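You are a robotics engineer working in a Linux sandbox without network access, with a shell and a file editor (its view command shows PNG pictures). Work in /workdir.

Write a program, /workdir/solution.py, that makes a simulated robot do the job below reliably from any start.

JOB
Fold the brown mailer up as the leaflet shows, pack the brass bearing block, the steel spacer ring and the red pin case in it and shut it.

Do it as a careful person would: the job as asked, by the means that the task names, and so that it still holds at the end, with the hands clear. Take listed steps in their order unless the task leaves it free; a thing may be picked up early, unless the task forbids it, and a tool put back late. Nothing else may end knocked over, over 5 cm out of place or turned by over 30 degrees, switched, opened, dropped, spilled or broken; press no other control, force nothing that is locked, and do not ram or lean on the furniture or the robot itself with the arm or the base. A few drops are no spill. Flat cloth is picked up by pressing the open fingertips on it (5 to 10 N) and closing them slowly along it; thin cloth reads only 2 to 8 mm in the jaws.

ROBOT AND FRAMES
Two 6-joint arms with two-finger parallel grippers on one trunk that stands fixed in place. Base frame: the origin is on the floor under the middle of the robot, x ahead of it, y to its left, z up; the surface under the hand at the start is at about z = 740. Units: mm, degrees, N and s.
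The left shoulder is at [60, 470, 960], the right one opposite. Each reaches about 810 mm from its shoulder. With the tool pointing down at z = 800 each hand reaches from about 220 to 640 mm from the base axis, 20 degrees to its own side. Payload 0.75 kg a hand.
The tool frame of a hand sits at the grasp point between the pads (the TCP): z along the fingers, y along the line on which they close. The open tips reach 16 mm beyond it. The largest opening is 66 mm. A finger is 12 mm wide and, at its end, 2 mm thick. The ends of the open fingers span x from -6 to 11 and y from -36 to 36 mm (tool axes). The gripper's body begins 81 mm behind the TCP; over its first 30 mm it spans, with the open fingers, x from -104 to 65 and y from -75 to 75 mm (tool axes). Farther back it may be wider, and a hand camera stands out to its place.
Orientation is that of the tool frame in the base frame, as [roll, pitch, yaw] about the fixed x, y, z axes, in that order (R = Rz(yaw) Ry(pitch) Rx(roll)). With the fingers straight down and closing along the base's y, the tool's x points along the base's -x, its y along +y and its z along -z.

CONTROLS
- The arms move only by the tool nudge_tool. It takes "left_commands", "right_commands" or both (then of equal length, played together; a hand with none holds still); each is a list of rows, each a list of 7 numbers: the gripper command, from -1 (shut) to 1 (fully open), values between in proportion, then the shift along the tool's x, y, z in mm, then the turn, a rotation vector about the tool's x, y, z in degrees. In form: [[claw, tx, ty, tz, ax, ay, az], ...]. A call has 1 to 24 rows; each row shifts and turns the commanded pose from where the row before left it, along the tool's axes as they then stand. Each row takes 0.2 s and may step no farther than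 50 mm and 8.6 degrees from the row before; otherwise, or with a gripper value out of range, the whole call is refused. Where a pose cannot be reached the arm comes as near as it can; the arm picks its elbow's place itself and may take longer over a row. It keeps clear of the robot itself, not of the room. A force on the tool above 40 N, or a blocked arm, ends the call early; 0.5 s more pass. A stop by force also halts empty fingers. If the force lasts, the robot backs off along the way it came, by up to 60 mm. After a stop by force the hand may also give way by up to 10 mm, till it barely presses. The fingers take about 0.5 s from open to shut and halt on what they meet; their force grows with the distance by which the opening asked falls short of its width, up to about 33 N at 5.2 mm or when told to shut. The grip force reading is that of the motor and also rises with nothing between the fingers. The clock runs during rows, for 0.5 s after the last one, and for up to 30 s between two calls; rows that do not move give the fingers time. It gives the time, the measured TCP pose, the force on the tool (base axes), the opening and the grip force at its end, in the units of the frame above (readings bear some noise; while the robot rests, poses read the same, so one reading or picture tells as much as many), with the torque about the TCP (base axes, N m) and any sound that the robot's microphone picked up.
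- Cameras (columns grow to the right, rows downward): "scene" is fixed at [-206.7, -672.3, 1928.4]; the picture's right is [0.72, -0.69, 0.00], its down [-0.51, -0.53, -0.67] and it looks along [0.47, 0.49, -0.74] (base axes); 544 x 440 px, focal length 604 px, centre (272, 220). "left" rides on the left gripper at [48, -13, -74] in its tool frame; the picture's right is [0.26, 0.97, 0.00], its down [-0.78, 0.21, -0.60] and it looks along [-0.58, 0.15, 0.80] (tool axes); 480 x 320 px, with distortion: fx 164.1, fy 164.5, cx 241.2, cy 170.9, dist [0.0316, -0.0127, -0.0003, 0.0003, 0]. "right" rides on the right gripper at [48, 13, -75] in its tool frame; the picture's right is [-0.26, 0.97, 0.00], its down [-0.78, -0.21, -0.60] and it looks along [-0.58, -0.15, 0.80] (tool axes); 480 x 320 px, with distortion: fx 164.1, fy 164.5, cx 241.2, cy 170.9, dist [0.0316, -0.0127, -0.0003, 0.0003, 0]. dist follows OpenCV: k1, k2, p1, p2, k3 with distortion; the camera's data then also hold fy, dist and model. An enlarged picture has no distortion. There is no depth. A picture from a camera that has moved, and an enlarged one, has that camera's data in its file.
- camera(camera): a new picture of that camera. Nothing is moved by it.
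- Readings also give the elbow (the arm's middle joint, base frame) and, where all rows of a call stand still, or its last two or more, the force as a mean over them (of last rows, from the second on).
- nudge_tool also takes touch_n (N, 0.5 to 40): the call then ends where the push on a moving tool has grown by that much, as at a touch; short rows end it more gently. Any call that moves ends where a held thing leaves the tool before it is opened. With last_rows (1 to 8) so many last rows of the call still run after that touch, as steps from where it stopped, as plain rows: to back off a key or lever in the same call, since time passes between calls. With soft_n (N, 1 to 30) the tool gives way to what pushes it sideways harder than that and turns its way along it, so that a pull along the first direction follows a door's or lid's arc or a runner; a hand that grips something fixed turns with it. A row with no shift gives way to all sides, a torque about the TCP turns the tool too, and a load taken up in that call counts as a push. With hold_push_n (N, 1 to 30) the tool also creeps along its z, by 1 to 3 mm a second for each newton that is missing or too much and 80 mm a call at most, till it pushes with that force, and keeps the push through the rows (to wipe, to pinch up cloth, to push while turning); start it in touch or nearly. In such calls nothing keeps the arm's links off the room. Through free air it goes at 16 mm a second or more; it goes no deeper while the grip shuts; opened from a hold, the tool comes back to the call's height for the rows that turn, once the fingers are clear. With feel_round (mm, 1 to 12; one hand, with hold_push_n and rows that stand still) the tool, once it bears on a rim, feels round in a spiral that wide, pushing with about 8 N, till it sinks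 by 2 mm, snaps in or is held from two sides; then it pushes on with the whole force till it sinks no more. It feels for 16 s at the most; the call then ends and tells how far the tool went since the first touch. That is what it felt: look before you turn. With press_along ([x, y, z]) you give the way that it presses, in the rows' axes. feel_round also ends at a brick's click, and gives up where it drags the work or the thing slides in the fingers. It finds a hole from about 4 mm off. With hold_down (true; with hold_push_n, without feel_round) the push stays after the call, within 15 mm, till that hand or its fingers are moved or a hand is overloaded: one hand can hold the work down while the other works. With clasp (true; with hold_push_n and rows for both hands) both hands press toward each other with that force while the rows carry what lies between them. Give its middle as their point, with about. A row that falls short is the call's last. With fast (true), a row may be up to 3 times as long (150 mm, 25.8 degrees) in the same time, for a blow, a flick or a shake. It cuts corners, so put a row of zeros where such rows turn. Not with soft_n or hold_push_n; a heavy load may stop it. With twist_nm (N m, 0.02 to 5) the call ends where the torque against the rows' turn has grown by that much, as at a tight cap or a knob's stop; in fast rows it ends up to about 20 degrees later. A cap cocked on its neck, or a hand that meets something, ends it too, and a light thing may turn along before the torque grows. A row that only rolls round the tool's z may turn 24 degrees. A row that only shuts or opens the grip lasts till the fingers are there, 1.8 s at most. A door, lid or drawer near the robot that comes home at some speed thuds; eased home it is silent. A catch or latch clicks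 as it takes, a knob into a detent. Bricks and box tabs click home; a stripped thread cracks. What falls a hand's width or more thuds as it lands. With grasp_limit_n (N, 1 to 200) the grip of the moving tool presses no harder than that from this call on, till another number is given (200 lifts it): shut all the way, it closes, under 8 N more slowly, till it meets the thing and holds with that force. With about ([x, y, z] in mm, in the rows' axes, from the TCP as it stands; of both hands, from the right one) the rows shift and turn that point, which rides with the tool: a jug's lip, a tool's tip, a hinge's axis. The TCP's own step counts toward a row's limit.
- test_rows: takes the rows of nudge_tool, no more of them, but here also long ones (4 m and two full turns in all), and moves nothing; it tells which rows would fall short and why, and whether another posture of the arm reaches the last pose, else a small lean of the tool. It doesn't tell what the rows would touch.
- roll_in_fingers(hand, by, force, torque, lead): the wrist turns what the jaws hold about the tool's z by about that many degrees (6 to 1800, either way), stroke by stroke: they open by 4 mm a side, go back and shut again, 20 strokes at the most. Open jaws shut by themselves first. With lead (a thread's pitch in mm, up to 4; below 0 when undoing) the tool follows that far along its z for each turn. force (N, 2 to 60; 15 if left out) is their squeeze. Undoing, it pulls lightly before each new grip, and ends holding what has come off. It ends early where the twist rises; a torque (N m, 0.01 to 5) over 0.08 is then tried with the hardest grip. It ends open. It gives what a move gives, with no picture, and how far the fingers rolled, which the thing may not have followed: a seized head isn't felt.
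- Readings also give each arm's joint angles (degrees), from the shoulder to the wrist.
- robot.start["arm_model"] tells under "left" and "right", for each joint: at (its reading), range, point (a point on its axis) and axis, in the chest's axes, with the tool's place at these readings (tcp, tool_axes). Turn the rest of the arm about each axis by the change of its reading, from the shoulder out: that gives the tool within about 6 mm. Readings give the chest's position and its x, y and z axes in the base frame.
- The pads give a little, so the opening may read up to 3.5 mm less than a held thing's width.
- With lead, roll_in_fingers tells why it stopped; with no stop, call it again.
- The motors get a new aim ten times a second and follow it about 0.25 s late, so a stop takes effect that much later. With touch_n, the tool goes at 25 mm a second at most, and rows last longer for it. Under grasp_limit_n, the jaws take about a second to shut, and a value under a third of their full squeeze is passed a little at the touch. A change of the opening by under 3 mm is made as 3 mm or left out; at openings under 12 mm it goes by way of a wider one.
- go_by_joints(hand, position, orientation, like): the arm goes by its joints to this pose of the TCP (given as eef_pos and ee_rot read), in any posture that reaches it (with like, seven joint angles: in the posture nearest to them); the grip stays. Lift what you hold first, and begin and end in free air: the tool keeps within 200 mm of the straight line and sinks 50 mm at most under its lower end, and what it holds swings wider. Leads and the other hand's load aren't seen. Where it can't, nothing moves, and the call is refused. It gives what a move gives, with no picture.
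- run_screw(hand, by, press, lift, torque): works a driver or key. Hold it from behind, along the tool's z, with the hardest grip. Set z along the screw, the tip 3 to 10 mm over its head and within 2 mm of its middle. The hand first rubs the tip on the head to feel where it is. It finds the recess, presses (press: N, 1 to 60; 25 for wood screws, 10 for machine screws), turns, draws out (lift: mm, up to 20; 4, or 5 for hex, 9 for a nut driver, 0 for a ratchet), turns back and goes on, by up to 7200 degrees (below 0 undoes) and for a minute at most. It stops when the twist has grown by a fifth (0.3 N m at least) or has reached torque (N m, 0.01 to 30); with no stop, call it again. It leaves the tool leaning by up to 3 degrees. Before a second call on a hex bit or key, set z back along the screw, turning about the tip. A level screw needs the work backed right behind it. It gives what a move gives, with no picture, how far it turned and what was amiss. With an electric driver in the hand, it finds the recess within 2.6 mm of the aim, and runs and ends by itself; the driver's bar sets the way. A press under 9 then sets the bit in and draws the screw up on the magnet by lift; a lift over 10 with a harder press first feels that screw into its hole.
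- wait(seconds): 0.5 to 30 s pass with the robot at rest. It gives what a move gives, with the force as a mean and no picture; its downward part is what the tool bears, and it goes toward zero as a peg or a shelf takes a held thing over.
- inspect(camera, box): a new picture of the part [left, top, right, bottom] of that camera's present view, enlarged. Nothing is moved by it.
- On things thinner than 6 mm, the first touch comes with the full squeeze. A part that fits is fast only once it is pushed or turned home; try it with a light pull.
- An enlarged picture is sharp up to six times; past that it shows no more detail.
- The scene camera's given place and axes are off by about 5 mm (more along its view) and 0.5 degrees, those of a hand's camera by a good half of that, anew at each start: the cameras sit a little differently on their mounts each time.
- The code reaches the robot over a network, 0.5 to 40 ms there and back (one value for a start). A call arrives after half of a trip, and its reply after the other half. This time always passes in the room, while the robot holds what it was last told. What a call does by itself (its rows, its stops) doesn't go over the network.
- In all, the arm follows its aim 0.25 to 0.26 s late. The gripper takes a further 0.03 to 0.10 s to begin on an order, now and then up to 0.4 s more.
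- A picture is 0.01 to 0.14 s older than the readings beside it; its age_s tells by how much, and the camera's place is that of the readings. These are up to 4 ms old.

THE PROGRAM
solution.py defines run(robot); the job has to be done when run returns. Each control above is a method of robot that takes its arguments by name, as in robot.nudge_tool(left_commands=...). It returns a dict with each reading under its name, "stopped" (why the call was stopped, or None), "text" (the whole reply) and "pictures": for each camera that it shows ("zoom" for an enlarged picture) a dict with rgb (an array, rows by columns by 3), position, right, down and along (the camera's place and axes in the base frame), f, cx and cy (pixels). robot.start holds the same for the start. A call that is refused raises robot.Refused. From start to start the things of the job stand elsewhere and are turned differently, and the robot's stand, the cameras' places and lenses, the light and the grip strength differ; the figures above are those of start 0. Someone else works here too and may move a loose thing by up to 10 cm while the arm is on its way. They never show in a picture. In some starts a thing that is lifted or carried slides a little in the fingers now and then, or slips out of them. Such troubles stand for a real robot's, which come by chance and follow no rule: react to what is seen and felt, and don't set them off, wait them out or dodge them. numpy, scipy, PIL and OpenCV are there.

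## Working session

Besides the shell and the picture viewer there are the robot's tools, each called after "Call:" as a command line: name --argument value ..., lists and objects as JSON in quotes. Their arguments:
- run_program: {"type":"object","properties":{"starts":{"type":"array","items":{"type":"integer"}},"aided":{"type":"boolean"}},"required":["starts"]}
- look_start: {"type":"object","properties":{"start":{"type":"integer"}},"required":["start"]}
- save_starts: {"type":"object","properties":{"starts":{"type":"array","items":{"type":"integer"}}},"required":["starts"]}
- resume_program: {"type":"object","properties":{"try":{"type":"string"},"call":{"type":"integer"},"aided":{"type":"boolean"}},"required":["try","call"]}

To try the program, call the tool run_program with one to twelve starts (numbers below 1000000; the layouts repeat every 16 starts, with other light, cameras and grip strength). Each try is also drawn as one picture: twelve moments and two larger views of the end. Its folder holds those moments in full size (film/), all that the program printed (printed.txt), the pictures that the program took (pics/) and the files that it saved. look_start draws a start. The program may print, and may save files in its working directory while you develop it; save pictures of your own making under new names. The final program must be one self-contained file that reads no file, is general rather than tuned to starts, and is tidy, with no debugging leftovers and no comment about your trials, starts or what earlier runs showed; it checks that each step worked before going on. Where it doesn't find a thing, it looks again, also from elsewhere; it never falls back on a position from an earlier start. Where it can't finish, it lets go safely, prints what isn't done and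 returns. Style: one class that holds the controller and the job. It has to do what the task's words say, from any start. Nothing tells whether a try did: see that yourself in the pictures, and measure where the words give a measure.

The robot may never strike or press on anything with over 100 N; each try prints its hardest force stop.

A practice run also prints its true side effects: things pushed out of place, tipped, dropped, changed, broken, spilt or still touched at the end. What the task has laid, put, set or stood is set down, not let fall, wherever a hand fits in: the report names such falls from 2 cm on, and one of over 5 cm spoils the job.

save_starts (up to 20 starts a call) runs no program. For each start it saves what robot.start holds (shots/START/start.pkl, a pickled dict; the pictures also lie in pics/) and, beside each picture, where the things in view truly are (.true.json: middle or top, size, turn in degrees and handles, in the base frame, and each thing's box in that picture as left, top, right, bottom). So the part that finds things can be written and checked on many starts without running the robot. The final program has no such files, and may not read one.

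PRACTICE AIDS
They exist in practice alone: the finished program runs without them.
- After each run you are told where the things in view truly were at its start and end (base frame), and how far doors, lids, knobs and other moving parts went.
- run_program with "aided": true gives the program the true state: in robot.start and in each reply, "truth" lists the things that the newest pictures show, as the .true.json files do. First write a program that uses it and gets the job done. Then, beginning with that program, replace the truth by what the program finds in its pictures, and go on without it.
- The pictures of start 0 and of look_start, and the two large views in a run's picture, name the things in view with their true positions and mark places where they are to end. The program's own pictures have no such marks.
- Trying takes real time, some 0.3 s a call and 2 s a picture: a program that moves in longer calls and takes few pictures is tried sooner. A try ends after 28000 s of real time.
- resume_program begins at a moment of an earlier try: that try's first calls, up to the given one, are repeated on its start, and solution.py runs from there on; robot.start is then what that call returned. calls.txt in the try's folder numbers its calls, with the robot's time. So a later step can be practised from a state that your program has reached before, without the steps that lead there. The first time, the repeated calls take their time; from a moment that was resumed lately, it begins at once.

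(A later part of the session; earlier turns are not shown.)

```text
truly, at the end (base frame, mm): brown mailer middle [448.0, 0.0, 741.0], turned -91.0 degrees; brown mailer left wall top middle [451.0, 106.0, 815.0], turned to 82.8 degrees (shut 90.0, open 0.0); brown mailer right wall top middle [445.0, -105.0, 815.0], turned to 88.7 degrees (shut 90.0, open 0.0); brown mailer left outer wall middle [451.0, 109.0, 778.0], turned to 89.7 degrees (shut 90.0, open 0.0); brown mailer left lid wing middle [451.0, 98.0, 785.0], turned to 89.2 degrees (shut 90.0, open 0.0); brown mailer right outer wall middle [445.0, -108.0, 778.0], turned to 89.6 degrees (shut 90.0, open 0.0); brown mailer left inner wall middle [451.0, 102.0, 779.0], turned to 96.6 degrees (shut 90.0, open 0.0); brown mailer right lid wing middle [446.0, -97.0, 785.0], turned to 89.2 degrees (shut 90.0, open 0.0); brown mailer right inner wall middle [446.0, -101.0, 779.0], turned to 90.8 degrees (shut 90.0, open 0.0); brown mailer lid middle [448.0, 0.0, 812.0], turned to 91.0 degrees (shut 90.0, open 0.0); brown mailer back wall middle [514.0, -1.0, 778.0], turned to 91.0 degrees (shut 90.0, open 0.0); brown mailer tuck flap middle [384.0, 2.0, 777.0], turned to 88.7 degrees (shut 90.0, open 0.0); brown mailer front wall middle [381.0, 2.0, 778.0], turned to 89.3 degrees (shut 90.0, open 0.0); leaflet middle [752.0, -103.0, 873.0], turned -90.0 degrees
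truly, parts that move: brown mailer back wall turns from 90 (shut) to 0 (open) degrees: -0 at the start, -0 to 103.8 on the way, 91 at the end; brown mailer right back ear turns from 90 (shut) to 0 (open) degrees: 0 at the start, -1.1 to 135.5 on the way, 89.6 at the end; brown mailer right outer wall turns from 90 (shut) to 0 (open) degrees: -0 at the start, -0.3 to 90.3 on the way, 89.6 at the end; brown mailer left outer wall turns from 90 (shut) to 0 (open) degrees: 0 at the start, 0 to 90.4 on the way, 89.7 at the end; brown mailer left front ear turns from 90 (shut) to 0 (open) degrees: -0 at the start, -19.6 to 141.8 on the way, 89.6 at the end; brown mailer left wall top turns from 90 (shut) to 0 (open) degrees: 0 at the start, 0 to 98.2 on the way, 82.8 at the end; brown mailer right wall top turns from 90 (shut) to 0 (open) degrees: 0 at the start, -0.3 to 94.1 on the way, 88.7 at the end; brown mailer left inner wall turns from 90 (shut) to 0 (open) degrees: 0 at the start, 0 to 110.5 on the way, 96.6 at the end
The mailer is folded, packed and shut.

start 242: the program ran to its end; ended at 940 s after 572 calls; force stops 0; side effects: none; picture: runs/078_start242/film.png
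truly, at the start (base frame, mm): brown mailer middle [292.0, -37.0, 741.0], turned -118.0 degrees; brass bearing block middle [581.0, -330.0, 748.0], turned 175.0 degrees; brown mailer inside top [296.0, -39.0, 743.0], turned -118.0 degrees; steel spacer ring middle [439.0, 245.0, 748.0], turned -135.0 degrees; red pin case middle [506.0, 344.0, 749.0], turned 64.0 degrees; brown mailer left inner wall middle [396.0, 161.0, 741.0], turned to 0.0 degrees (shut 90.0, open 0.0); brown mailer left wall top middle [378.0, 126.0, 741.0], turned to 0.0 degrees (shut 90.0, open 0.0); brown mailer left outer wall middle [359.0, 91.0, 741.0], turned to 0.0 degrees (shut 90.0, open 0.0); brown mailer left front ear middle [265.0, 130.0, 741.0], turned to -0.0 degrees (shut 90.0, open 0.0); brown mailer right back ear middle [319.0, -204.0, 741.0], turned to 0.0 degrees (shut 90.0, open 0.0); brown mailer back wall middle [383.0, -85.0, 741.0], turned to -0.0 degrees (shut 90.0, open 0.0); brown mailer right lid wing middle [416.0, -243.0, 741.0], turned to 0.0 degrees (shut 90.0, open 0.0); brown mailer left back ear middle [445.0, 35.0, 741.0], turned to 0.0 degrees (shut 90.0, open 0.0); brown mailer lid middle [473.0, -132.0, 741.0], turned to -0.0 degrees (shut 90.0, open 0.0); brown mailer right outer wall middle [225.0, -166.0, 741.0], turned to -0.0 degrees (shut 90.0, open 0.0); brown mailer right wall top middle [206.0, -201.0, 741.0], turned to 0.0 degrees (shut 90.0, open 0.0)
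truly, at the end (base frame, mm): brown mailer left wall top middle [450.0, 103.0, 815.0], turned to 85.1 degrees (shut 90.0, open 0.0); brown mailer right wall top middle [449.0, -107.0, 815.0], turned to 83.8 degrees (shut 90.0, open 0.0); brown mailer left outer wall middle [450.0, 106.0, 778.0], turned to 89.6 degrees (shut 90.0, open 0.0); brown mailer right outer wall middle [449.0, -111.0, 778.0], turned to 89.7 degrees (shut 90.0, open 0.0); brown mailer left lid wing middle [451.0, 95.0, 785.0], turned to 89.2 degrees (shut 90.0, open 0.0); brown mailer left inner wall middle [450.0, 99.0, 779.0], turned to 94.3 degrees (shut 90.0, open 0.0); brown mailer right lid wing middle [450.0, -100.0, 785.0], turned to 89.2 degrees (shut 90.0, open 0.0); brown mailer right inner wall middle [449.0, -104.0, 779.0], turned to 95.6 degrees (shut 90.0, open 0.0); brown mailer lid middle [450.0, -2.0, 812.0], turned to 91.0 degrees (shut 90.0, open 0.0); brown mailer back wall middle [515.0, -3.0, 778.0], turned to 91.0 degrees (shut 90.0, open 0.0); brown mailer tuck flap middle [386.0, -2.0, 777.0], turned to 88.7 degrees (shut 90.0, open 0.0); brown mailer front wall middle [383.0, -2.0, 778.0], turned to 89.3 degrees (shut 90.0, open 0.0); leaflet middle [752.0, 22.0, 873.0], turned -91.0 degrees
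truly, parts that move: brown mailer left inner wall turns from 90 (shut) to 0 (open) degrees: 0 at the start, 0 to 110.6 on the way, 94.3 at the end; brown mailer left wall top turns from 90 (shut) to 0 (open) degrees: 0 at the start, 0 to 98.3 on the way, 85.1 at the end; brown mailer left outer wall turns from 90 (shut) to 0 (open) degrees: 0 at the start, 0 to 90.4 on the way, 89.6 at the end; brown mailer left front ear turns from 90 (shut) to 0 (open) degrees: -0 at the start, -19.8 to 140 on the way, 89.6 at the end; brown mailer right back ear turns from 90 (shut) to 0 (open) degrees: 0 at the start, -1.1 to 136 on the way, 89.6 at the end; brown mailer back wall turns from 90 (shut) to 0 (open) degrees: -0 at the start, -0 to 139.9 on the way, 91 at the end; brown mailer right lid wing turns from 90 (shut) to 0 (open) degrees: 0 at the start, -0.2 to 112.6 on the way, 89.2 at the end; brown mailer left back ear turns from 90 (shut) to 0 (open) degrees: 0 at the start, -7.9 to 134.7 on the way, 89.6 at the end
The mailer is folded, packed and shut.

start 243: the program ran to its end; ended at 919 s after 578 calls; force stops 0; side effects: none; picture: runs/078_start243/film.png
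truly, at the start (base frame, mm): brown mailer middle [302.0, -67.0, 741.0], turned -84.0 degrees; brass bearing block middle [427.0, -286.0, 748.0], turned -148.0 degrees; brown mailer inside top [306.0, -67.0, 743.0], turned -84.0 degrees; steel spacer ring middle [440.0, 223.0, 748.0], turned -63.0 degrees; red pin case middle [658.0, 313.0, 749.0], turned 143.0 degrees; brown mailer left back ear middle [388.0, 78.0, 741.0], turned to 0.0 degrees (shut 90.0, open 0.0); brown mailer left lid wing middle [492.0, 79.0, 741.0], turned to 0.0 degrees (shut 90.0, open 0.0); brown mailer left inner wall middle [278.0, 156.0, 741.0], turned to 0.0 degrees (shut 90.0, open 0.0); brown mailer left wall top middle [282.0, 117.0, 741.0], turned to 0.0 degrees (shut 90.0, open 0.0); brown mailer front wall middle [200.0, -78.0, 741.0], turned to 0.0 degrees (shut 90.0, open 0.0); brown mailer left outer wall middle [286.0, 77.0, 741.0], turned to 0.0 degrees (shut 90.0, open 0.0); brown mailer right outer wall middle [317.0, -211.0, 741.0], turned to -0.0 degrees (shut 90.0, open 0.0); brown mailer back wall middle [404.0, -56.0, 741.0], turned to -0.0 degrees (shut 90.0, open 0.0); brown mailer right front ear middle [215.0, -212.0, 741.0], turned to -0.0 degrees (shut 90.0, open 0.0); brown mailer right wall top middle [322.0, -251.0, 741.0], turned to 0.0 degrees (shut 90.0, open 0.0); brown mailer right back ear middle [417.0, -190.0, 741.0], turned to 0.0 degrees (shut 90.0, open 0.0)
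truly, at the end (base frame, mm): brown mailer left wall top middle [450.0, 113.0, 815.0], turned to 85.8 degrees (shut 90.0, open 0.0); brown mailer right wall top middle [451.0, -98.0, 815.0], turned to 86.2 degrees (shut 90.0, open 0.0); brown mailer left outer wall middle [450.0, 116.0, 778.0], turned to 89.6 degrees (shut 90.0, open 0.0); brown mailer right outer wall middle [451.0, -101.0, 778.0], turned to 89.6 degrees (shut 90.0, open 0.0); brown mailer left lid wing middle [451.0, 105.0, 785.0], turned to 89.2 degrees (shut 90.0, open 0.0); brown mailer left inner wall middle [450.0, 109.0, 779.0], turned to 93.6 degrees (shut 90.0, open 0.0); brown mailer right lid wing middle [451.0, -90.0, 785.0], turned to 89.2 degrees (shut 90.0, open 0.0); brown mailer right inner wall middle [451.0, -94.0, 779.0], turned to 93.2 degrees (shut 90.0, open 0.0); brown mailer lid middle [451.0, 8.0, 812.0], turned to 91.0 degrees (shut 90.0, open 0.0); brown mailer tuck flap middle [386.0, 7.0, 777.0], turned to 88.7 degrees (shut 90.0, open 0.0); brown mailer front wall middle [383.0, 7.0, 778.0], turned to 89.3 degrees (shut 90.0, open 0.0); brown mailer back wall middle [516.0, 8.0, 778.0], turned to 91.0 degrees (shut 90.0, open 0.0); leaflet middle [744.0, -24.0, 873.0], turned -92.0 degrees
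truly, parts that move: brown mailer left back ear turns from 90 (shut) to 0 (open) degrees: 0 at the start, -8.8 to 131.5 on the way, 89.6 at the end; brown mailer left lid wing turns from 90 (shut) to 0 (open) degrees: 0 at the start, 0 to 114.6 on the way, 89.2 at the end; brown mailer left inner wall turns from 90 (shut) to 0 (open) degrees: 0 at the start, 0 to 113.7 on the way, 93.6 at the end; brown mailer left wall top turns from 90 (shut) to 0 (open) degrees: 0 at the start, 0 to 97.9 on the way, 85.8 at the end; brown mailer front wall turns from 90 (shut) to 0 (open) degrees: 0 at the start, 0 to 141.5 on the way, 89.3 at the end; brown mailer left outer wall turns from 90 (shut) to 0 (open) degrees: 0 at the start, 0 to 90.5 on the way, 89.6 at the end; brown mailer right outer wall turns from 90 (shut) to 0 (open) degrees: -0 at the start, -0 to 90.4 on the way, 89.6 at the end; brown mailer back wall turns from 90 (shut) to 0 (open) degrees: -0 at the start, -0 to 140.3 on the way, 91 at the end
The mailer is folded, packed and shut.

start 244: the program ran to its end; ended at 883 s after 554 calls; force stops 0; side effects: none; picture: runs/078_start244/film.png
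truly, at the start (base frame, mm): brown mailer middle [270.0, 2.0, 741.0], turned -77.0 degrees; brass bearing block middle [349.0, -355.0, 748.0], turned 102.0 degrees; brown mailer inside top [274.0, 3.0, 743.0], turned -77.0 degrees; steel spacer ring middle [420.0, 278.0, 748.0], turned -100.0 degrees; red pin case middle [428.0, 399.0, 749.0], turned 162.0 degrees; brown mailer right outer wall middle [303.0, -139.0, 741.0], turned to -0.0 degrees (shut 90.0, open 0.0); brown mailer right back ear middle [400.0, -106.0, 741.0], turned to 0.0 degrees (shut 90.0, open 0.0); brown mailer right wall top middle [313.0, -178.0, 741.0], turned to 0.0 degrees (shut 90.0, open 0.0); brown mailer right inner wall middle [322.0, -216.0, 741.0], turned to 0.0 degrees (shut 90.0, open 0.0); brown mailer back wall middle [370.0, 26.0, 741.0], turned to -0.0 degrees (shut 90.0, open 0.0); brown mailer left back ear middle [337.0, 157.0, 741.0], turned to 0.0 degrees (shut 90.0, open 0.0); brown mailer left lid wing middle [441.0, 170.0, 741.0], turned to 0.0 degrees (shut 90.0, open 0.0); brown mailer right front ear middle [202.0, -153.0, 741.0], turned to -0.0 degrees (shut 90.0, open 0.0); brown mailer right lid wing middle [498.0, -72.0, 741.0], turned to 0.0 degrees (shut 90.0, open 0.0); brown mailer left inner wall middle [218.0, 220.0, 741.0], turned to 0.0 degrees (shut 90.0, open 0.0); brown mailer left wall top middle [227.0, 182.0, 741.0], turned to 0.0 degrees (shut 90.0, open 0.0)
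truly, at the end (base frame, mm): brown mailer left wall top middle [455.0, 110.0, 815.0], turned to 89.3 degrees (shut 90.0, open 0.0); brown mailer right wall top middle [441.0, -100.0, 814.0], turned to 90.7 degrees (shut 90.0, open 0.0); brown mailer left outer wall middle [455.0, 114.0, 778.0], turned to 89.6 degrees (shut 90.0, open 0.0); brown mailer right outer wall middle [441.0, -103.0, 778.0], turned to 89.6 degrees (shut 90.0, open 0.0); brown mailer left lid wing middle [455.0, 103.0, 785.0], turned to 89.2 degrees (shut 90.0, open 0.0); brown mailer left inner wall middle [455.0, 107.0, 779.0], turned to 90.2 degrees (shut 90.0, open 0.0); brown mailer right lid wing middle [442.0, -92.0, 785.0], turned to 89.2 degrees (shut 90.0, open 0.0); brown mailer right inner wall middle [441.0, -96.0, 778.0], turned to 88.7 degrees (shut 90.0, open 0.0); brown mailer lid middle [448.0, 5.0, 812.0], turned to 91.0 degrees (shut 90.0, open 0.0); brown mailer back wall middle [514.0, 1.0, 778.0], turned to 91.0 degrees (shut 90.0, open 0.0); brown mailer front wall middle [381.0, 10.0, 778.0], turned to 89.3 degrees (shut 90.0, open 0.0); brown mailer tuck flap middle [384.0, 10.0, 777.0], turned to 88.7 degrees (shut 90.0, open 0.0); leaflet middle [749.0, -31.0, 873.0], turned -91.0 degrees
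truly, parts that move: brown mailer right outer wall turns from 90 (shut) to 0 (open) degrees: -0 at the start, -0 to 90.4 on the way, 89.6 at the end; brown mailer right back ear turns from 90 (shut) to 0 (open) degrees: 0 at the start, -1 to 131.1 on the way, 89.6 at the end; brown mailer right wall top turns from 90 (shut) to 0 (open) degrees: 0 at the start, 0 to 98.1 on the way, 90.7 at the end; brown mailer right inner wall turns from 90 (shut) to 0 (open) degrees: 0 at the start, 0 to 111.2 on the way, 88.7 at the end; brown mailer back wall turns from 90 (shut) to 0 (open) degrees: -0 at the start, -0 to 140.6 on the way, 91 at the end; brown mailer left back ear turns from 90 (shut) to 0 (open) degrees: 0 at the start, -9.5 to 132.4 on the way, 89.6 at the end; brown mailer left lid wing turns from 90 (shut) to 0 (open) degrees: 0 at the start, 0 to 114.7 on the way, 89.2 at the end; brown mailer right front ear turns from 90 (shut) to 0 (open) degrees: -0 at the start, -13.6 to 145.9 on the way, 89.6 at the end
The mailer is folded, packed and shut.

start 245: the program ran to its end; ended at 968 s after 619 calls; force stops 0; side effects: none; picture: runs/078_start245/film.png
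truly, at the start (base frame, mm): brown mailer middle [300.0, 20.0, 741.0], turned -103.0 degrees; brass bearing block middle [579.0, -313.0, 748.0], turned -106.0 degrees; brown mailer inside top [304.0, 19.0, 743.0], turned -103.0 degrees; steel spacer ring middle [508.0, 331.0, 748.0], turned 115.0 degrees; red pin case middle [579.0, 226.0, 749.0], turned 107.0 degrees; brown mailer right outer wall middle [268.0, -122.0, 741.0], turned to -0.0 degrees (shut 90.0, open 0.0); brown mailer right wall top middle [259.0, -160.0, 741.0], turned to 0.0 degrees (shut 90.0, open 0.0); brown mailer left wall top middle [341.0, 200.0, 741.0], turned to 0.0 degrees (shut 90.0, open 0.0); brown mailer left inner wall middle [349.0, 238.0, 741.0], turned to 0.0 degrees (shut 90.0, open 0.0); brown mailer right back ear middle [369.0, -134.0, 741.0], turned to 0.0 degrees (shut 90.0, open 0.0); brown mailer right front ear middle [171.0, -89.0, 741.0], turned to -0.0 degrees (shut 90.0, open 0.0); brown mailer left outer wall middle [332.0, 161.0, 741.0], turned to 0.0 degrees (shut 90.0, open 0.0); brown mailer right inner wall middle [250.0, -199.0, 741.0], turned to 0.0 degrees (shut 90.0, open 0.0); brown mailer back wall middle [400.0, -3.0, 741.0], turned to -0.0 degrees (shut 90.0, open 0.0); brown mailer front wall middle [200.0, 43.0, 741.0], turned to 0.0 degrees (shut 90.0, open 0.0); brown mailer left back ear middle [429.0, 129.0, 741.0], turned to 0.0 degrees (shut 90.0, open 0.0)
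truly, at the end (base frame, mm): brown mailer right wall top middle [444.0, -106.0, 815.0], turned to 89.1 degrees (shut 90.0, open 0.0); brown mailer left wall top middle [460.0, 104.0, 815.0], turned to 88.6 degrees (shut 90.0, open 0.0); brown mailer right outer wall middle [444.0, -110.0, 778.0], turned to 89.6 degrees (shut 90.0, open 0.0); brown mailer left outer wall middle [460.0, 107.0, 778.0], turned to 89.6 degrees (shut 90.0, open 0.0); brown mailer right lid wing middle [446.0, -98.0, 785.0], turned to 89.2 degrees (shut 90.0, open 0.0); brown mailer right inner wall middle [445.0, -102.0, 779.0], turned to 90.4 degrees (shut 90.0, open 0.0); brown mailer left lid wing middle [460.0, 96.0, 785.0], turned to 89.2 degrees (shut 90.0, open 0.0); brown mailer left inner wall middle [460.0, 100.0, 779.0], turned to 90.8 degrees (shut 90.0, open 0.0); brown mailer lid middle [452.0, -1.0, 812.0], turned to 91.0 degrees (shut 90.0, open 0.0); brown mailer back wall middle [518.0, -6.0, 778.0], turned to 91.0 degrees (shut 90.0, open 0.0); brown mailer front wall middle [385.0, 4.0, 778.0], turned to 89.3 degrees (shut 90.0, open 0.0); brown mailer tuck flap middle [388.0, 3.0, 777.0], turned to 88.7 degrees (shut 90.0, open 0.0); leaflet middle [754.0, -4.0, 873.0], turned -90.0 degrees
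truly, parts that move: brown mailer right outer wall turns from 90 (shut) to 0 (open) degrees: -0 at the start, -0 to 90.4 on the way, 89.6 at the end; brown mailer right wall top turns from 90 (shut) to 0 (open) degrees: 0 at the start, 0 to 98.9 on the way, 89.1 at the end; brown mailer left wall top turns from 90 (shut) to 0 (open) degrees: 0 at the start, 0 to 97.6 on the way, 88.6 at the end; brown mailer left inner wall turns from 90 (shut) to 0 (open) degrees: 0 at the start, 0 to 117.1 on the way, 90.8 at the end; brown mailer right back ear turns from 90 (shut) to 0 (open) degrees: 0 at the start, -1 to 136 on the way, 89.6 at the end; brown mailer right front ear turns from 90 (shut) to 0 (open) degrees: -0 at the start, -18.5 to 139.1 on the way, 89.6 at the end; brown mailer left outer wall turns from 90 (shut) to 0 (open) degrees: 0 at the start, 0 to 90.4 on the way, 89.6 at the end; brown mailer right inner wall turns from 90 (shut) to 0 (open) degrees: 0 at the start, 0 to 112.6 on the way, 90.4 at the end
Could not set the brass bearing block aside: a move was stopped: stopped in row 4 (right hand): the held thing left the tool; the commanded pose is now the measured one
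The mailer is folded, packed and shut.

start 246: the program ran to its end; ended at 967 s after 617 calls; force stops 0; side effects: none; picture: runs/078_start246/film.png
truly, at the start (base frame, mm): brown mailer middle [290.0, 65.0, 741.0], turned -74.0 degrees; brass bearing block middle [598.0, -228.0, 748.0], turned -108.0 degrees; brown mailer inside top [294.0, 66.0, 743.0], turned -74.0 degrees; steel spacer ring middle [516.0, 303.0, 748.0], turned 52.0 degrees; red pin case middle [330.0, 385.0, 749.0], turned -169.0 degrees; brown mailer right outer wall middle [331.0, -75.0, 741.0], turned to -0.0 degrees (shut 90.0, open 0.0); brown mailer right back ear middle [426.0, -37.0, 741.0], turned to 0.0 degrees (shut 90.0, open 0.0); brown mailer right wall top middle [342.0, -113.0, 741.0], turned to 0.0 degrees (shut 90.0, open 0.0); brown mailer back wall middle [389.0, 94.0, 741.0], turned to -0.0 degrees (shut 90.0, open 0.0); brown mailer right inner wall middle [353.0, -151.0, 741.0], turned to 0.0 degrees (shut 90.0, open 0.0); brown mailer right front ear middle [231.0, -94.0, 741.0], turned to -0.0 degrees (shut 90.0, open 0.0); brown mailer front wall middle [192.0, 36.0, 741.0], turned to 0.0 degrees (shut 90.0, open 0.0); brown mailer right lid wing middle [522.0, 3.0, 741.0], turned to 0.0 degrees (shut 90.0, open 0.0); brown mailer left back ear middle [350.0, 223.0, 741.0], turned to 0.0 degrees (shut 90.0, open 0.0); brown mailer lid middle [487.0, 122.0, 741.0], turned to -0.0 degrees (shut 90.0, open 0.0); brown mailer left outer wall middle [250.0, 204.0, 741.0], turned to 0.0 degrees (shut 90.0, open 0.0)
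truly, at the end (base frame, mm): brown mailer right wall top middle [431.0, -97.0, 815.0], turned to 86.3 degrees (shut 90.0, open 0.0); brown mailer left wall top middle [439.0, 113.0, 814.0], turned to 92.8 degrees (shut 90.0, open 0.0); brown mailer right outer wall middle [431.0, -100.0, 778.0], turned to 89.6 degrees (shut 90.0, open 0.0); brown mailer left outer wall middle [440.0, 117.0, 778.0], turned to 89.6 degrees (shut 90.0, open 0.0); brown mailer right lid wing middle [432.0, -89.0, 785.0], turned to 89.2 degrees (shut 90.0, open 0.0); brown mailer left lid wing middle [440.0, 106.0, 785.0], turned to 89.2 degrees (shut 90.0, open 0.0); brown mailer right inner wall middle [432.0, -93.0, 779.0], turned to 93.1 degrees (shut 90.0, open 0.0); brown mailer left inner wall middle [439.0, 110.0, 778.0], turned to 86.7 degrees (shut 90.0, open 0.0); brown mailer lid middle [436.0, 8.0, 812.0], turned to 91.0 degrees (shut 90.0, open 0.0); brown mailer back wall middle [501.0, 6.0, 778.0], turned to 91.0 degrees (shut 90.0, open 0.0); brown mailer tuck flap middle [372.0, 11.0, 777.0], turned to 88.7 degrees (shut 90.0, open 0.0); brown mailer front wall middle [369.0, 11.0, 778.0], turned to 89.3 degrees (shut 90.0, open 0.0); leaflet middle [752.0, 49.0, 873.0], turned -91.0 degrees
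truly, parts that move: brown mailer right outer wall turns from 90 (shut) to 0 (open) degrees: -0 at the start, -0 to 90.4 on the way, 89.6 at the end; brown mailer right back ear turns from 90 (shut) to 0 (open) degrees: 0 at the start, -1 to 133.3 on the way, 89.6 at the end; brown mailer right wall top turns from 90 (shut) to 0 (open) degrees: 0 at the start, 0 to 89.9 on the way, 86.3 at the end; brown mailer back wall turns from 90 (shut) to 0 (open) degrees: -0 at the start, -0.1 to 140 on the way, 91 at the end; brown mailer right inner wall turns from 90 (shut) to 0 (open) degrees: 0 at the start, 0 to 110.4 on the way, 93.1 at the end; brown mailer right front ear turns from 90 (shut) to 0 (open) degrees: -0 at the start, -16.4 to 142.4 on the way, 89.6 at the end; brown mailer front wall turns from 90 (shut) to 0 (open) degrees: 0 at the start, -0.1 to 142.5 on the way, 89.3 at the end; brown mailer right lid wing turns from 90 (shut) to 0 (open) degrees: 0 at the start, -0.3 to 112.8 on the way, 89.2 at the end
Could not pack the red pin case: a move was stopped: stopped in row 8 (left hand): the held thing left the tool; the commanded pose is now the measured one
The mailer is folded, packed and shut.

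start 247: the program ran to its end; ended at 921 s after 576 calls; force stops 0; side effects: none; picture: runs/078_start247/film.png
truly, at the start (base frame, mm): brown mailer middle [273.0, -67.0, 741.0], turned -94.0 degrees; brass bearing block middle [398.0, -409.0, 748.0], turned -21.0 degrees; brown mailer inside top [277.0, -67.0, 743.0], turned -94.0 degrees; steel spacer ring middle [375.0, 348.0, 748.0], turned 83.0 degrees; red pin case middle [524.0, 370.0, 749.0], turned -155.0 degrees; brown mailer left inner wall middle [287.0, 157.0, 741.0], turned to 0.0 degrees (shut 90.0, open 0.0); brown mailer left wall top middle [285.0, 118.0, 741.0], turned to 0.0 degrees (shut 90.0, open 0.0); brown mailer left back ear middle [383.0, 61.0, 741.0], turned to 0.0 degrees (shut 90.0, open 0.0); brown mailer left outer wall middle [282.0, 78.0, 741.0], turned to 0.0 degrees (shut 90.0, open 0.0); brown mailer left lid wing middle [485.0, 44.0, 741.0], turned to 0.0 degrees (shut 90.0, open 0.0); brown mailer back wall middle [376.0, -73.0, 741.0], turned to -0.0 degrees (shut 90.0, open 0.0); brown mailer left front ear middle [180.0, 75.0, 741.0], turned to -0.0 degrees (shut 90.0, open 0.0); brown mailer front wall middle [170.0, -60.0, 741.0], turned to 0.0 degrees (shut 90.0, open 0.0); brown mailer right outer wall middle [263.0, -211.0, 741.0], turned to -0.0 degrees (shut 90.0, open 0.0); brown mailer right back ear middle [365.0, -208.0, 741.0], turned to 0.0 degrees (shut 90.0, open 0.0); brown mailer right front ear middle [162.0, -195.0, 741.0], turned to -0.0 degrees (shut 90.0, open 0.0)
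truly, at the end (base frame, mm): brown mailer left wall top middle [438.0, 109.0, 815.0], turned to 85.6 degrees (shut 90.0, open 0.0); brown mailer right wall top middle [441.0, -101.0, 815.0], turned to 86.3 degrees (shut 90.0, open 0.0); brown mailer left outer wall middle [438.0, 112.0, 778.0], turned to 89.6 degrees (shut 90.0, open 0.0); brown mailer right outer wall middle [441.0, -105.0, 778.0], turned to 89.6 degrees (shut 90.0, open 0.0); brown mailer left lid wing middle [438.0, 101.0, 785.0], turned to 89.2 degrees (shut 90.0, open 0.0); brown mailer left inner wall middle [438.0, 105.0, 779.0], turned to 93.9 degrees (shut 90.0, open 0.0); brown mailer right lid wing middle [441.0, -94.0, 785.0], turned to 89.2 degrees (shut 90.0, open 0.0); brown mailer right inner wall middle [441.0, -98.0, 779.0], turned to 93.2 degrees (shut 90.0, open 0.0); brown mailer lid middle [439.0, 4.0, 812.0], turned to 91.0 degrees (shut 90.0, open 0.0); brown mailer back wall middle [505.0, 5.0, 778.0], turned to 91.0 degrees (shut 90.0, open 0.0); brown mailer tuck flap middle [375.0, 3.0, 777.0], turned to 88.7 degrees (shut 90.0, open 0.0); brown mailer front wall middle [372.0, 3.0, 778.0], turned to 89.3 degrees (shut 90.0, open 0.0); leaflet middle [745.0, -38.0, 873.0], turned -88.0 degrees
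truly, parts that move: brown mailer left inner wall turns from 90 (shut) to 0 (open) degrees: 0 at the start, 0 to 118.2 on the way, 93.9 at the end; brown mailer left wall top turns from 90 (shut) to 0 (open) degrees: 0 at the start, 0 to 98.1 on the way, 85.6 at the end; brown mailer left back ear turns from 90 (shut) to 0 (open) degrees: 0 at the start, -9.8 to 133.7 on the way, 89.6 at the end; brown mailer left outer wall turns from 90 (shut) to 0 (open) degrees: 0 at the start, 0 to 90.4 on the way, 89.6 at the end; brown mailer left lid wing turns from 90 (shut) to 0 (open) degrees: 0 at the start, -2.6 to 116.2 on the way, 89.2 at the end; brown mailer back wall turns from 90 (shut) to 0 (open) degrees: -0 at the start, -0.2 to 140.7 on the way, 91 at the end; brown mailer left front ear turns from 90 (shut) to 0 (open) degrees: -0 at the start, -16.9 to 140 on the way, 89.6 at the end; brown mailer front wall turns from 90 (shut) to 0 (open) degrees: 0 at the start, 0 to 142.7 on the way, 89.3 at the end
The mailer is folded, packed and shut.
```

```bash
cd /workdir && cp solution.py fallback3.py && sed -n 420,900p solution.py
```

```text
                         [0, shot.get("fy") or shot["f"], shot["cy"] - 0.5], [0, 0, 1]])
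        rgb = np.asarray(shot["rgb"], np.uint8)
        if shot.get("dist") is not None:
            rgb = cv2.undistort(rgb, lens, np.array(shot["dist"], float))
        light = np.log(cv2.GaussianBlur(rgb.astype(np.float32), (0, 0), 0.7) + 6)
        lit = light.max(2) > np.log(40)
        bluish = light[lit & ((light - self.cast[camera]) @ (1, 0, -1) < 0.17)]
        if len(bluish) > 0.05 * lit.size:
            self.cast[camera] = np.median(bluish - bluish[:, 1:2], 0) + np.median(bluish[:, 1])
        red, green, blue = np.moveaxis(light - self.cast[camera], 2, 0)
        warmth = (red - blue) / 0.8
        card = lit & (warmth > 0.77) & (warmth < 1.45)
        return {"camera": camera, "rgb": rgb, "lens": lens, "light": light, "warmth": warmth, "shine": green,
                "green": green - (red + blue) / 2, "vote": card.astype(np.float32) - (lit & (warmth < 0.22)),
                "given": frame(np.array([shot["right"], shot["down"], shot["along"]]).T, shot["position"]),
                "angles": self.read_angles(camera) if camera in HANDS else None}

    def eye(self, view, offset=None, mount=None):
        """The true place of a picture's camera."""
        camera = view["camera"]
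        pose = view["given"] @ nudge(self.mount[camera] if mount is None else mount)
        if camera in HANDS:
            true = view["angles"] + (self.offset[camera] if offset is None else offset)
            pose = self.chain(camera, true)[0] @ np.linalg.inv(self.chain(camera, view["angles"])[0]) @ pose
        return pose

    @staticmethod
    def project(view, eye, points):
        """Pixels and depths of points."""
        local = (points - eye[:3, 3]) @ eye[:3, :3] @ view["lens"].T
        return local[..., :2] / np.maximum(local[..., 2:], 1), local[..., 2]

    def panel_frames(self, shape):
        """The frame of each panel's middle plane."""
        frames = {"floor": self.base_of(shape) @ frame(origin=CARD / 2 * Z)}
        for name in HINGES:
            parent, point, axis, _ = PANELS[name]
            frames[name] = frames[parent] @ turn(axis, shape[name], point)
        return frames

    def edges(self, shape):
        """The rims of both faces of all panels, and the rims' directions, in the base frame."""
        frames = np.array(list(self.panel_frames(shape).values()))[self.rim_panel, :3]
        middle = np.einsum("nij,nj->ni", frames[..., :3], self.rim) + frames[..., 3]
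        face = frames[..., 2] * (CARD / 2 - 0.2)
        return np.stack([middle + face, middle - face]), np.einsum("nij,nj->ni", frames[..., :3], self.rim_way)

    def silhouette(self, view, eye, rims):
        """The pixels of a picture that the panels cover."""
        pixels, depth = self.project(view, eye, rims)
        mask = np.zeros(view["vote"].shape, np.uint8)
        pixels = np.round(pixels * 8).astype(np.int32)
        for k in range(len(PANELS)):
            seen = pixels[(depth > 20) & (self.rim_panel == k)]
            if len(seen) > 2:
                cv2.fillConvexPoly(mask, cv2.convexHull(seen), 1, cv2.LINE_8, 3)
        return mask

    def overlap(self, views, eyes, shape):
        """How well the mailer's silhouettes cover the card's colour and spare the table's."""
        rims = self.edges(shape)[0]
        return sum(float(view["vote"].ravel() @ self.silhouette(view, eye, rims).ravel())
                   for view, eye in zip(views, eyes))

    @staticmethod
    def climb(score, x, steps, rounds=4):
        """Raise a score by steps along each coordinate, halving them from round to round."""
        x, best = np.array(x, float), score(x)
        for level in range(rounds):
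            for _ in range(8):
                before = best
                for k in np.flatnonzero(steps):
                    for sign in (1, -1):
                        trial = x.copy()
                        trial[k] += sign * steps[k] / 2 ** level
                        value = score(trial)
                        if value > best:
                            x, best = trial, value
                            break
                if best == before:
                    break
        return x

    @staticmethod
    def find_steps(image, pixels, normals, width, inner, outer):
        """Where the image falls, from over inner to under outer, along normals near the pixels."""
        taps = np.arange(-width - 3, width + 3.01, 0.5)
        spots = pixels[:, None] + normals[:, None] * taps[:, None]
        values = map_coordinates(image, [spots[..., 1], spots[..., 0]], order=1, cval=np.nan)
        fall = np.nan_to_num(values[:, 4:-8] - values[:, 8:-4])
        fall *= (values[:, :-12] > inner) & (values[:, 12:] < outer)
        peak, rows = np.clip(fall.argmax(1), 1, fall.shape[1] - 2), np.arange(len(pixels))
        a, b, c = fall[rows, peak - 1], fall[rows, peak], fall[rows, peak + 1]
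        shift = taps[6 + peak] + np.clip(0.25 * (a - c) / np.minimum(a - 2 * b + c, -1e-6), -0.3, 0.3) * (a * c > 0)
        return (b > 0.2) & (b >= np.maximum(a, c)), pixels + normals * shift[:, None]

    def match(self, view, eye, shape, width):
        """Pair points of the mailer's silhouette with the card's edges in a picture."""
        rims, ways = self.edges(shape)
        mask = self.silhouette(view, eye, rims)
        pixels, depth = self.project(view, eye, rims)
        tangent = self.project(view, eye, rims[0] + ways)[0] - pixels[0]
        normals = unit(tangent[:, ::-1] * (1, -1) + 1e-9)
        reach = 2 + np.abs(((pixels[0] - pixels[1]) * normals).sum(1, keepdims=True)) / 2
        inside = [map_coordinates(mask, (pixels.mean(0) + sign * reach * normals).T[::-1], order=0, cval=2)
                  for sign in (1, -1)]
        index = np.flatnonzero((inside[0] + inside[1] == 1) & (depth.min(0) > 30))
        normals = normals[index] * np.where(inside[0][index], -1, 1)[:, None]
        face = (((pixels[1] - pixels[0])[index] * normals).sum(1) > 0).astype(int)
        found, spots = self.find_steps(view["warmth"], pixels[face, index], normals, width, 0.72, 0.3)
        return face[found], index[found], spots[found], normals[found]

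    def refine(self, views, build, x, mean, spread, widths):
        """Fit the numbers x, from which build makes the cameras' places and the mailer's shape, to the edges.

        Gives the numbers, their standard deviations and the count of edge points that fit.
        """
        for width in widths:
            eyes, shape = build(x)
            pairs = [self.match(view, eye, shape, width) for view, eye in zip(views, eyes)]

            def misses(x):
                eyes, shape = build(x)
                rims = self.edges(shape)[0]
                return np.concatenate([((self.project(view, eye, rims[face, index])[0] - spots) * normals).sum(1)
                                       for view, eye, (face, index, spots, normals) in zip(views, eyes, pairs)])

            for _ in range(3):
                miss = misses(x)
                slopes = np.array([misses(x + step) - miss for step in np.eye(len(x)) * 0.02]).T / 0.02
                weight = 0.5 / (1 + (miss / (width / 3.5)) ** 2) ** 2
                normal = slopes.T * weight @ slopes + np.diag(spread ** -2.0)
                x = x - np.linalg.solve(normal, slopes.T @ (weight * miss) + (x - mean) / spread ** 2)
        return x, np.sqrt(np.diag(np.linalg.inv(normal))), int((np.abs(miss) < 1).sum())

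    def plan(self, view, image, low, high, cell, height):
        """A map of what an image of a view shows in a level plane, and the cells' places."""
        grid = np.stack(np.meshgrid(*(np.arange(a, b, cell) for a, b in zip(low, high)), indexing="ij"), -1)
        pixels, depth = self.project(view, self.eye(view), np.dstack([grid, np.full(grid.shape[:2], TABLE + height)]))
        pixels[depth < 20] = -9
        return cv2.remap(image.astype(np.float32), pixels.astype(np.float32), None, cv2.INTER_LINEAR), grid

    def search_blank(self, view):
        """Where the flat blank lies in a picture of the whole table."""
        cell, reach = 4, 360
        plan, grid = self.plan(view, view["vote"], (-300, -900), (1200, 900), cell, 0)
        best = (0, None)
        for yaw in range(-180, 180, 4):
            stencil = np.zeros((2 * reach // cell,) * 2, np.uint8)
            for *_, outline in PANELS.values():
                corners = (np.array(outline) @ rotation(yaw * Z)[:2, :2].T + reach) / cell
                cv2.fillConvexPoly(stencil, np.round(corners[:, ::-1] * 8).astype(np.int32), 1, cv2.LINE_8, 3)
            _, score, _, (j, i) = cv2.minMaxLoc(cv2.matchTemplate(plan, stencil.astype(np.float32), cv2.TM_CCORR))
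            if score > max(best[0], 0.4 * stencil.sum()):
                best = (score, dict(zip(PLACE, [*(grid[i, j] + float(reach)), float(yaw)])))
        return best[1]

    @staticmethod
    def item_votes(view, name):
        """1 where a picture shows an item's colour, -1 where it shows table or card."""
        warmth, green, shine = view["warmth"], view["green"], view["shine"]
        own = {BLOCK: (green > 0.16) & (warmth > 1.15), CASE: green < -0.13,
               RING: (np.abs(warmth - 0.37) < 0.13) & (np.abs(green) < 0.06) & (shine > -0.6)}[name]
        return np.where(own & (shine > -1.5), 1, -np.abs(view["vote"]))

    def search_item(self, view, name):
        """How well an item's shape and colour match a picture at best, from 0 to 1, and where."""
        length, width, height = ITEMS[name]
        cell, reach = 2.5, 60
        plan, grid = self.plan(view, self.item_votes(view, name), (100, -630), (900, 630), cell, height)
        cells = np.stack(np.meshgrid(*[np.arange(-reach, reach + 1, cell)] * 2, indexing="ij"), -1)
        best = (0, None)
        for yaw in (0,) if name == RING else range(0, 180, 10):
            along, across = np.abs(cells @ rotation(yaw * Z)[:2, :2]).transpose(2, 0, 1)
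            radius = np.hypot(along, across)
            out = radius - width / 2 if name == RING else np.maximum(along - length / 2, across - width / 2)
            hole = radius < {RING: 13, BLOCK: 8, CASE: 0}[name]
            parts = [(out < -1) & ~hole, (out > 3) & (out < 13)] + [radius < 8] * (name == RING)
            body, band, *bore = (cv2.matchTemplate(plan, np.float32(part / part.sum()), cv2.TM_CCORR) for part in parts)
            tests = [2 * body, (body - band) / 2, -2 * band] + [0.8 - hollow for hollow in bore]
            _, score, _, (j, i) = cv2.minMaxLoc(np.min(tests, 0))
            if score > best[0]:
                best = (score, np.array([*(grid[i, j] + reach), yaw]))
        return best

    def fit_item(self, view, name, place):
        """Shift and turn an item till its silhouette covers its colour in a picture."""
        length, width, height = ITEMS[name]
        if name == RING:
            corners = [width / 2 * way(azimuth, 0) + height * Z for azimuth in range(0, 360, 15)]
        else:
            cut = 7 * (name == BLOCK)
            corners = [(sx * x, sy * y, z) for x, y in ((length / 2, width / 2 - cut), (length / 2 - cut, width / 2))
                       for sx in (1, -1) for sy in (1, -1) for z in (0, height)]
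        votes, eye = self.item_votes(view, name), self.eye(view)

        def score(place):
            pixels = self.project(view, eye, carry(frame(rotation(place[2] * Z), (*place[:2], TABLE)), corners))[0]
            mask = np.zeros(votes.shape, np.uint8)
            cv2.fillConvexPoly(mask, cv2.convexHull(np.round(pixels * 8).astype(np.int32)), 1, cv2.LINE_8, 3)
            return votes[mask > 0].sum()

        return self.climb(score, place, (3, 3, 4 * (name != RING)), 3)

    def spot(self, name, *views):
        """Update an item's place from the picture that shows it best; tells whether any does."""
        score, place, view = max(((*self.search_item(view, name), view) for view in views), key=lambda found: found[0])
        if score > 0.45:
            self.items[name] = self.fit_item(view, name, place)
        return score > 0.45

    def misfit(self, view, eye, shape):
        """The share of the mailer's pixels in a picture that speak against a shape."""
        mask = self.silhouette(view, eye, self.edges(shape)[0])
        inside = view["vote"][cv2.erode(mask, np.ones((5, 5))) > 0]
        near = view["vote"][cv2.dilate(mask, np.ones((41, 41))) > cv2.dilate(mask, np.ones((5, 5)))]
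        return ((inside < 0).sum() + (near > 0).sum()) / (1 + (inside > 0).sum())

    def ignore_strays(self, view, eye):
        """Take the vote from card-coloured patches that do not touch the mailer, such as the leaflet's drawings."""
        card = view["vote"] > 0
        patches = cv2.connectedComponents(card.astype(np.uint8))[1]
        mailer = self.silhouette(view, eye, self.edges(self.shape)[0]) > 0
        view["vote"][card & ~np.isin(patches, patches[mailer])] = 0

    def search_mailer(self, views):
        """Find the mailer roughly, in the shape it is taken to have, after it has been moved."""
        eyes = [self.eye(view) for view in views]

        def score(place):
            return self.overlap(views, eyes, self.shape | dict(zip(PLACE, place)))

        last = np.array([self.shape[name] for name in PLACE])
        grid = itertools.product(range(-160, 161, 40), range(-200, 201, 40), range(-90, 91, 15))
        best = sorted((last + shift for shift in grid), key=score)[-3:]
        best = max((self.climb(score, place, (20, 20, 8), 3) for place in best), key=score)
        self.shape.update(zip(PLACE, best.tolist()))

    def fit_mailer(self, views, **spreads):
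        """Update the mailer's place and the named hinges from pictures, the scene's first; tells whether they fit."""
        spreads = {"x": 12, "y": 12, "yaw": 4} | spreads
        names, eyes = list(spreads), [self.eye(view) for view in views]
        mean, spread = np.array([self.shape[name] for name in names], float), np.array(list(spreads.values()), float)
        for view, eye in zip(views, eyes):
            self.ignore_strays(view, eye)

        def build(x):
            return eyes, self.shape | dict(zip(names, x))

        def score(x):
            return self.overlap(views, *build(x)) - 8 * (((x - mean) / spread) ** 2).sum()

        x = self.climb(score, mean, np.r_[spread[:3], 0 * spread[3:]], 1)
        for k in 2 * [k for k in range(3, len(x)) if spread[k] >= LOOSE]:
            x = max([x] + [np.r_[x[:k], angle, x[k + 1:]] for angle in range(0, 100, 14)], key=score)
        x = self.climb(score, x, np.where(spread > 3, np.minimum(spread, 12), 0), 3)
        surprising = np.abs(x - mean) > 3 * spread
        x, _, count = self.refine(views, build, x, np.where(surprising, x, mean), spread, (7, 4, 2.5))
        self.shape.update(zip(names, x.tolist()))
        return count > 40 and self.misfit(views[0], eyes[0], self.shape) < 0.2

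    def calibrate(self, views):
        """Find the joints' offsets and the cameras' errors from pictures of the flat blank."""
        def build(x, views=views):
            offset, mount = dict(zip(HANDS, x[3:15].reshape(2, 6))), dict(zip(self.mount, x[15:].reshape(3, 6)))
            return ([self.eye(view, offset.get(view["camera"]), mount[view["camera"]]) for view in views],
                    self.shape | dict(zip(PLACE, x)))

        spread = np.array([50, 50, 10] + [1, 0.5, 0.5, 2.5, 2, 4] * 2
                          + [4, 4, 4, 0.4, 0.4, 0.4] * 2 + [5, 5, 9, 0.5, 0.5, 0.5])
        mean = np.r_[self.shape["x"], self.shape["y"], self.shape["yaw"], np.zeros(30)]
        x = mean
        for k, hand in enumerate(HANDS):
            own, steps = [view for view in views if view["camera"] == hand], np.zeros(33)
            steps[3 + 6 * k:9 + 6 * k], steps[15 + 6 * k:18 + 6 * k] = (1, 0, 0.5, 3, 2, 4), 5
            x = self.climb(lambda x: self.overlap(own, *build(x, own)) - 50 * (((x - mean) / spread) ** 2).sum(),
                           x, steps, 2)
        x, _, count = self.refine(views, build, x, mean, spread, (14, 9, 5, 3, 2))
        if count < 60 * len(views):
            raise Trouble("the blank's outline does not fit the pictures")
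        self.offset, self.mount = dict(zip(HANDS, x[3:15].reshape(2, 6))), dict(zip(self.mount, x[15:].reshape(3, 6)))
        self.shape.update(zip(PLACE, x.tolist()))
        for hand in HANDS:
            self.tip[hand] = TIP + self.find_fingertips([view for view in views if view["camera"] == hand])
            self.goal[hand] = self.read_angles(hand) + self.offset[hand]
            self.aim[hand] = self.where(hand)

    def find_fingertips(self, views):
        """How far the open fingertips lie off their nominal place, as their hand's camera sees them."""
        view, hand = views[0], views[0]["camera"]
        dark = -np.max([view["light"].max(2) for view in views], 0)
        eye = np.linalg.inv(self.chain(hand, view["angles"] + self.offset[hand])[0]) @ self.eye(view)
        points, outward = [], []
        for sign, outline in zip((SIDE[hand], -SIDE[hand]), FINGER_ENDS):
            rim, ways = along_outline(outline, 1, closed=False)
            points.append(rim * (1, sign, 1) + TIP[2] * Z)
            outward.append(np.cross(ways, Z) * (1, sign, 1))
        points, outward, shift = np.vstack(points), np.vstack(outward), self.mount[hand][:3] @ eye[:3, :3].T / 2
        for width in (12, 7, 4, 2):
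            pixels = self.project(view, eye, points + shift)[0]
            tangent = self.project(view, eye, points + shift + np.cross(Z, outward))[0] - pixels
            normals = unit(tangent[:, ::-1] * (1, -1))
            beyond = self.project(view, eye, points + shift + outward)[0] - pixels
            normals *= np.sign((normals * beyond).sum(1))[:, None]
            found, spots = self.find_steps(dark, pixels, normals, width, -np.log(60), -np.log(60))

            def misses(trial):
                return np.r_[((self.project(view, eye, points + trial)[0] - spots) * normals).sum(1)[found], trial / 2]

            shift = least_squares(misses, shift, loss="soft_l1", f_scale=0.5).x
        return shift

    # ------------------------------------------------------- basic handlings

    def standby(self, hand):
        """The pose, beside and above the mailer, from which a hand's camera looks at it."""
        centre = frame(origin=(np.clip(self.shape["x"], 310, 430), np.clip(self.shape["y"], -70, 70), TABLE))
        return self.pose(hand, (20, 280, 200), 90, 60, 0, centre)

    def reach(self, poses, grip):
        """Go to poses by way of the standby places, where the hands have room to turn."""
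        places = {hand: self.standby(hand)[:3, 3] for hand in poses}
        self.move({hand: frame(self.aim[hand][:3, :3], place) for hand, place in places.items()}, mm=42)
        for hand in self.adrift & set(poses):
            self.swing(hand, self.standby(hand))
        self.travel({hand: frame(poses[hand][:3, :3], place) for hand, place in places.items()},
                    dict.fromkeys(poses, grip))
        self.move(poses, mm=42)

    def retire(self, *hands):
        """Take hands to their standby poses, open."""
        self.reach({hand: self.standby(hand) for hand in hands}, 66)

    def mailer_views(self, *hands):
        return [self.view("scene", carry(self.box, (60, 0, 30)))] + [self.view(hand) for hand in hands]

    def look(self, **spreads):
        """Stand back and measure the mailer's place and the named hinges; search for it if it is not where it was."""
        self.retire(*HANDS)
        expected = dict(self.shape)
        if self.fit_mailer(self.mailer_views(*HANDS), **spreads):
            return
        self.shape = expected
        self.search_mailer(self.overlook())
        self.retire(*HANDS)
        if not self.fit_mailer(self.mailer_views(*HANDS), **(self.free_hinges() | spreads)):
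            raise Trouble("the mailer does not look as it should")

    def free_hinges(self):
        """The spreads of all hinges that may have moved."""
        free = {"front", "back", "lid"} | {name for name in HINGES if 5 < self.shape[name] < 85}
        free |= {hand + " outer" for hand in HANDS if hand + " top" in free}
        return {name: LOOSE for name in HINGES if name in free}

    def glance(self, *hands, **spreads):
        """Measure the mailer from where the hands are."""
        if not self.fit_mailer(self.mailer_views(*hands), **spreads):
            raise Trouble("the mailer is not where it should be")

    def overlook(self):
        """Take both hands up to the table's sides; gives pictures of the whole table."""
        for hand in HANDS:
            self.swing(hand, self.pose(hand, (320, 480, 1020), 90, 90, 90, np.eye(4)))
        return self.table_views()

    def table_views(self):
        return [self.view("scene", (480, 300 * s, TABLE)) for s in (1, -1)] + [self.view(hand) for hand in HANDS]

    def roam(self, search):
        """Look over the table from other places, till a search finds something in a picture; gives that."""
        for stance in (((450, 330, 1000), 90, 80, 90), ((340, 90, 1000), 120, 70, 60), ((330, 330, 980), 90, 75, 180)):
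            for hand in HANDS:
                self.swing(hand, self.pose(hand, *stance, np.eye(4)))
                found = search(self.view(hand))
                self.swing(hand, self.standby(hand))
                if found:
                    return found

    def survey(self):
        """Find the flat blank, use it to gauge the arms and the cameras, and find the items."""
        table = self.overlook()
        found = self.search_blank(self.view("scene")) or self.roam(self.search_blank)
        if not found:
            raise Trouble("the blank is not to be seen")
        self.shape.update(found)
        views = [self.view("scene", carry(self.box, (80, 0, 0)), 310)]
        self.fit_mailer(views)
        centre = frame(origin=(max(self.shape["x"], 290), self.shape["y"], TABLE))
        for stance in (((70, 210, 170), 90, 81, 90), ((160, 150, 120), 60, 39, 110), ((30, 210, 110), 90, 39, 90),
                       ((90, 170, 130), 90, 57, 0), ((70, 150, 140), 153, 64, -106)):
            self.move({hand: self.pose(hand, *stance, centre) for hand in HANDS}, rest=1)
            views += [self.view(hand) for hand in HANDS]
        self.calibrate(views)
        for name in ITEMS:
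            if not self.spot(name, *table):
                self.find(name)

    def require(self, hinge, least):
        """Check that a hinge has been seen bent far enough."""
        if not self.shape[hinge] >= least:
            raise Trouble(f"the {hinge} panel stands at {self.shape[hinge]:.0f} degrees")

    def resting(self, hand, pose, height):
        """A pose shifted up or down till the fingertips' lowest corner is at a height over the table."""
        half = self.grip[hand] / 2 + 1.5
        lowest = carry(pose, [(x, y, 0) for x in (-5, 5) for y in (-half, half)])[:, 2].min()
        return frame(origin=(TABLE + height - lowest) * Z) @ pose

    def lower_tip(self, hand, *stance, opening=66):
        """The pose with the lower finger's tip at a point."""
        pose = self.pose(hand, *stance)
        return pose @ frame(origin=(opening / 2 + 1) * np.sign(pose[2, 1]) * Y)

    def hold(self, hand, x, y, elevation, force, above=40, height=CARD, azimuth=90):
        """Press the mailer down with the shut fingertips, from the hand's own side."""
        self.grip[hand] = 0
        pose = self.pose(hand, (x, y, 0), azimuth, elevation, 90)
        self.reach({hand: self.resting(hand, pose, height + above)}, 0)
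        self.move({hand: self.resting(hand, pose, height + 8)})
        self.move({hand: self.resting(hand, pose, height - 0.5)}, mm=5)
        self.bear_down(force, hand)

    def bear_down(self, force, *hands):
        """Sink till the fingers rest on something, and press on it."""
        for _ in range(4):
            spots = {hand: frame(origin=self.too_high(hand) * Z) @ self.aim[hand] for hand in hands}
            self.move(spots, pushes=dict.fromkeys(hands, -force * Z))
            if min(map(self.too_high, hands)) > -0.15 * force:
                return

    def pry(self, hand, hinge, azimuth, radius, angle, force, roll, above=60):
        """Break the crease of a flap that lies flat: press a pad on its edge and lift it by friction."""
        def at(reach, angle, height=0):
            return self.lower_tip(hand, hinge + reach * way(azimuth, angle) + height * Z, azimuth, 78, roll)

        def inward(angle):
            return -way(azimuth, angle, SIDE[hand])

        def press(path, forces, mm):
            against = [bearing - 0.7 * np.multiply(force, (1, 1, 0)) for force in forces]
            self.move({hand: path, holder: self.aim[holder]}, pushes={hand: forces, holder: against}, mm=mm)

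        holder = OTHER[hand]
        bearing = self.push[holder][2] * Z
        self.reach({hand: at(radius + 16, 0, above)}, 66)
        self.move({hand: at(radius + 13, 0, 7)})
        self.settle(hand, within=2)
        press([at(radius + 13, 0, -1), at(radius - 2, 0, -1), at(radius - 2, 0)],
              [-3 * Z, -2 * Z + 4 * inward(0), -Z + force * inward(0)], 3.5)
        angles = np.linspace(0, angle, 6)[1:]
        press([at(radius - 2, a) for a in angles], [1.5 * Z + force * inward(a) for a in angles], 4)
        press([at(radius, angle), at(radius + 20, angle - 4)], np.zeros((2, 3)), 32)

    def pinch(self, hand, force=200):
        """Shut a hand on a panel."""
        self.move({}, {hand: 0}, rest=4, grasp_limit_n=force)
        if self.now[hand + "_grip_width"] < 1:
            raise Trouble(f"the {hand} hand has missed its panel")

    def let_go(self, *hands, height):
        """Ease off, and lift the hands."""
        self.move({hand: [self.aim[hand], self.shifted(hand, height * Z)] for hand in hands})

    def withdraw(self, hand, distance):
        """Ease off, and draw a hand back along its fingers."""
        raised = self.shifted(hand, 9 * Z)
        self.move({hand: [self.aim[hand], raised, raised @ frame(origin=-distance * Z)]})

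    def in_notch(self, hand, along, across, height):
        """The pose of shut fingertips between back ear and wing: upright, but for a lean that the arm's reach needs."""
        pose = self.pose(hand, (along, across, 0), 90, 90, 90)
        inward = (self.arm[hand]["points"][0] - pose[:3, 3]) * (1, 1, 0)
        lean = np.clip((np.linalg.norm(inward) - 535) / 3.3, 0, 50)
        return self.resting(hand, turn(np.cross(Z, unit(inward)), lean, pose[:3, 3]) @ pose, height)

    def slide(self, x, y, yaw):
        """Slide the flat blank to a place, caged by fingertips that wipe over the table."""
        def poses(along, across, heights):
            return {hand: self.in_notch(hand, along, across, height)
                    for hand, height in zip(HANDS, np.broadcast_to(heights, 2))}
```

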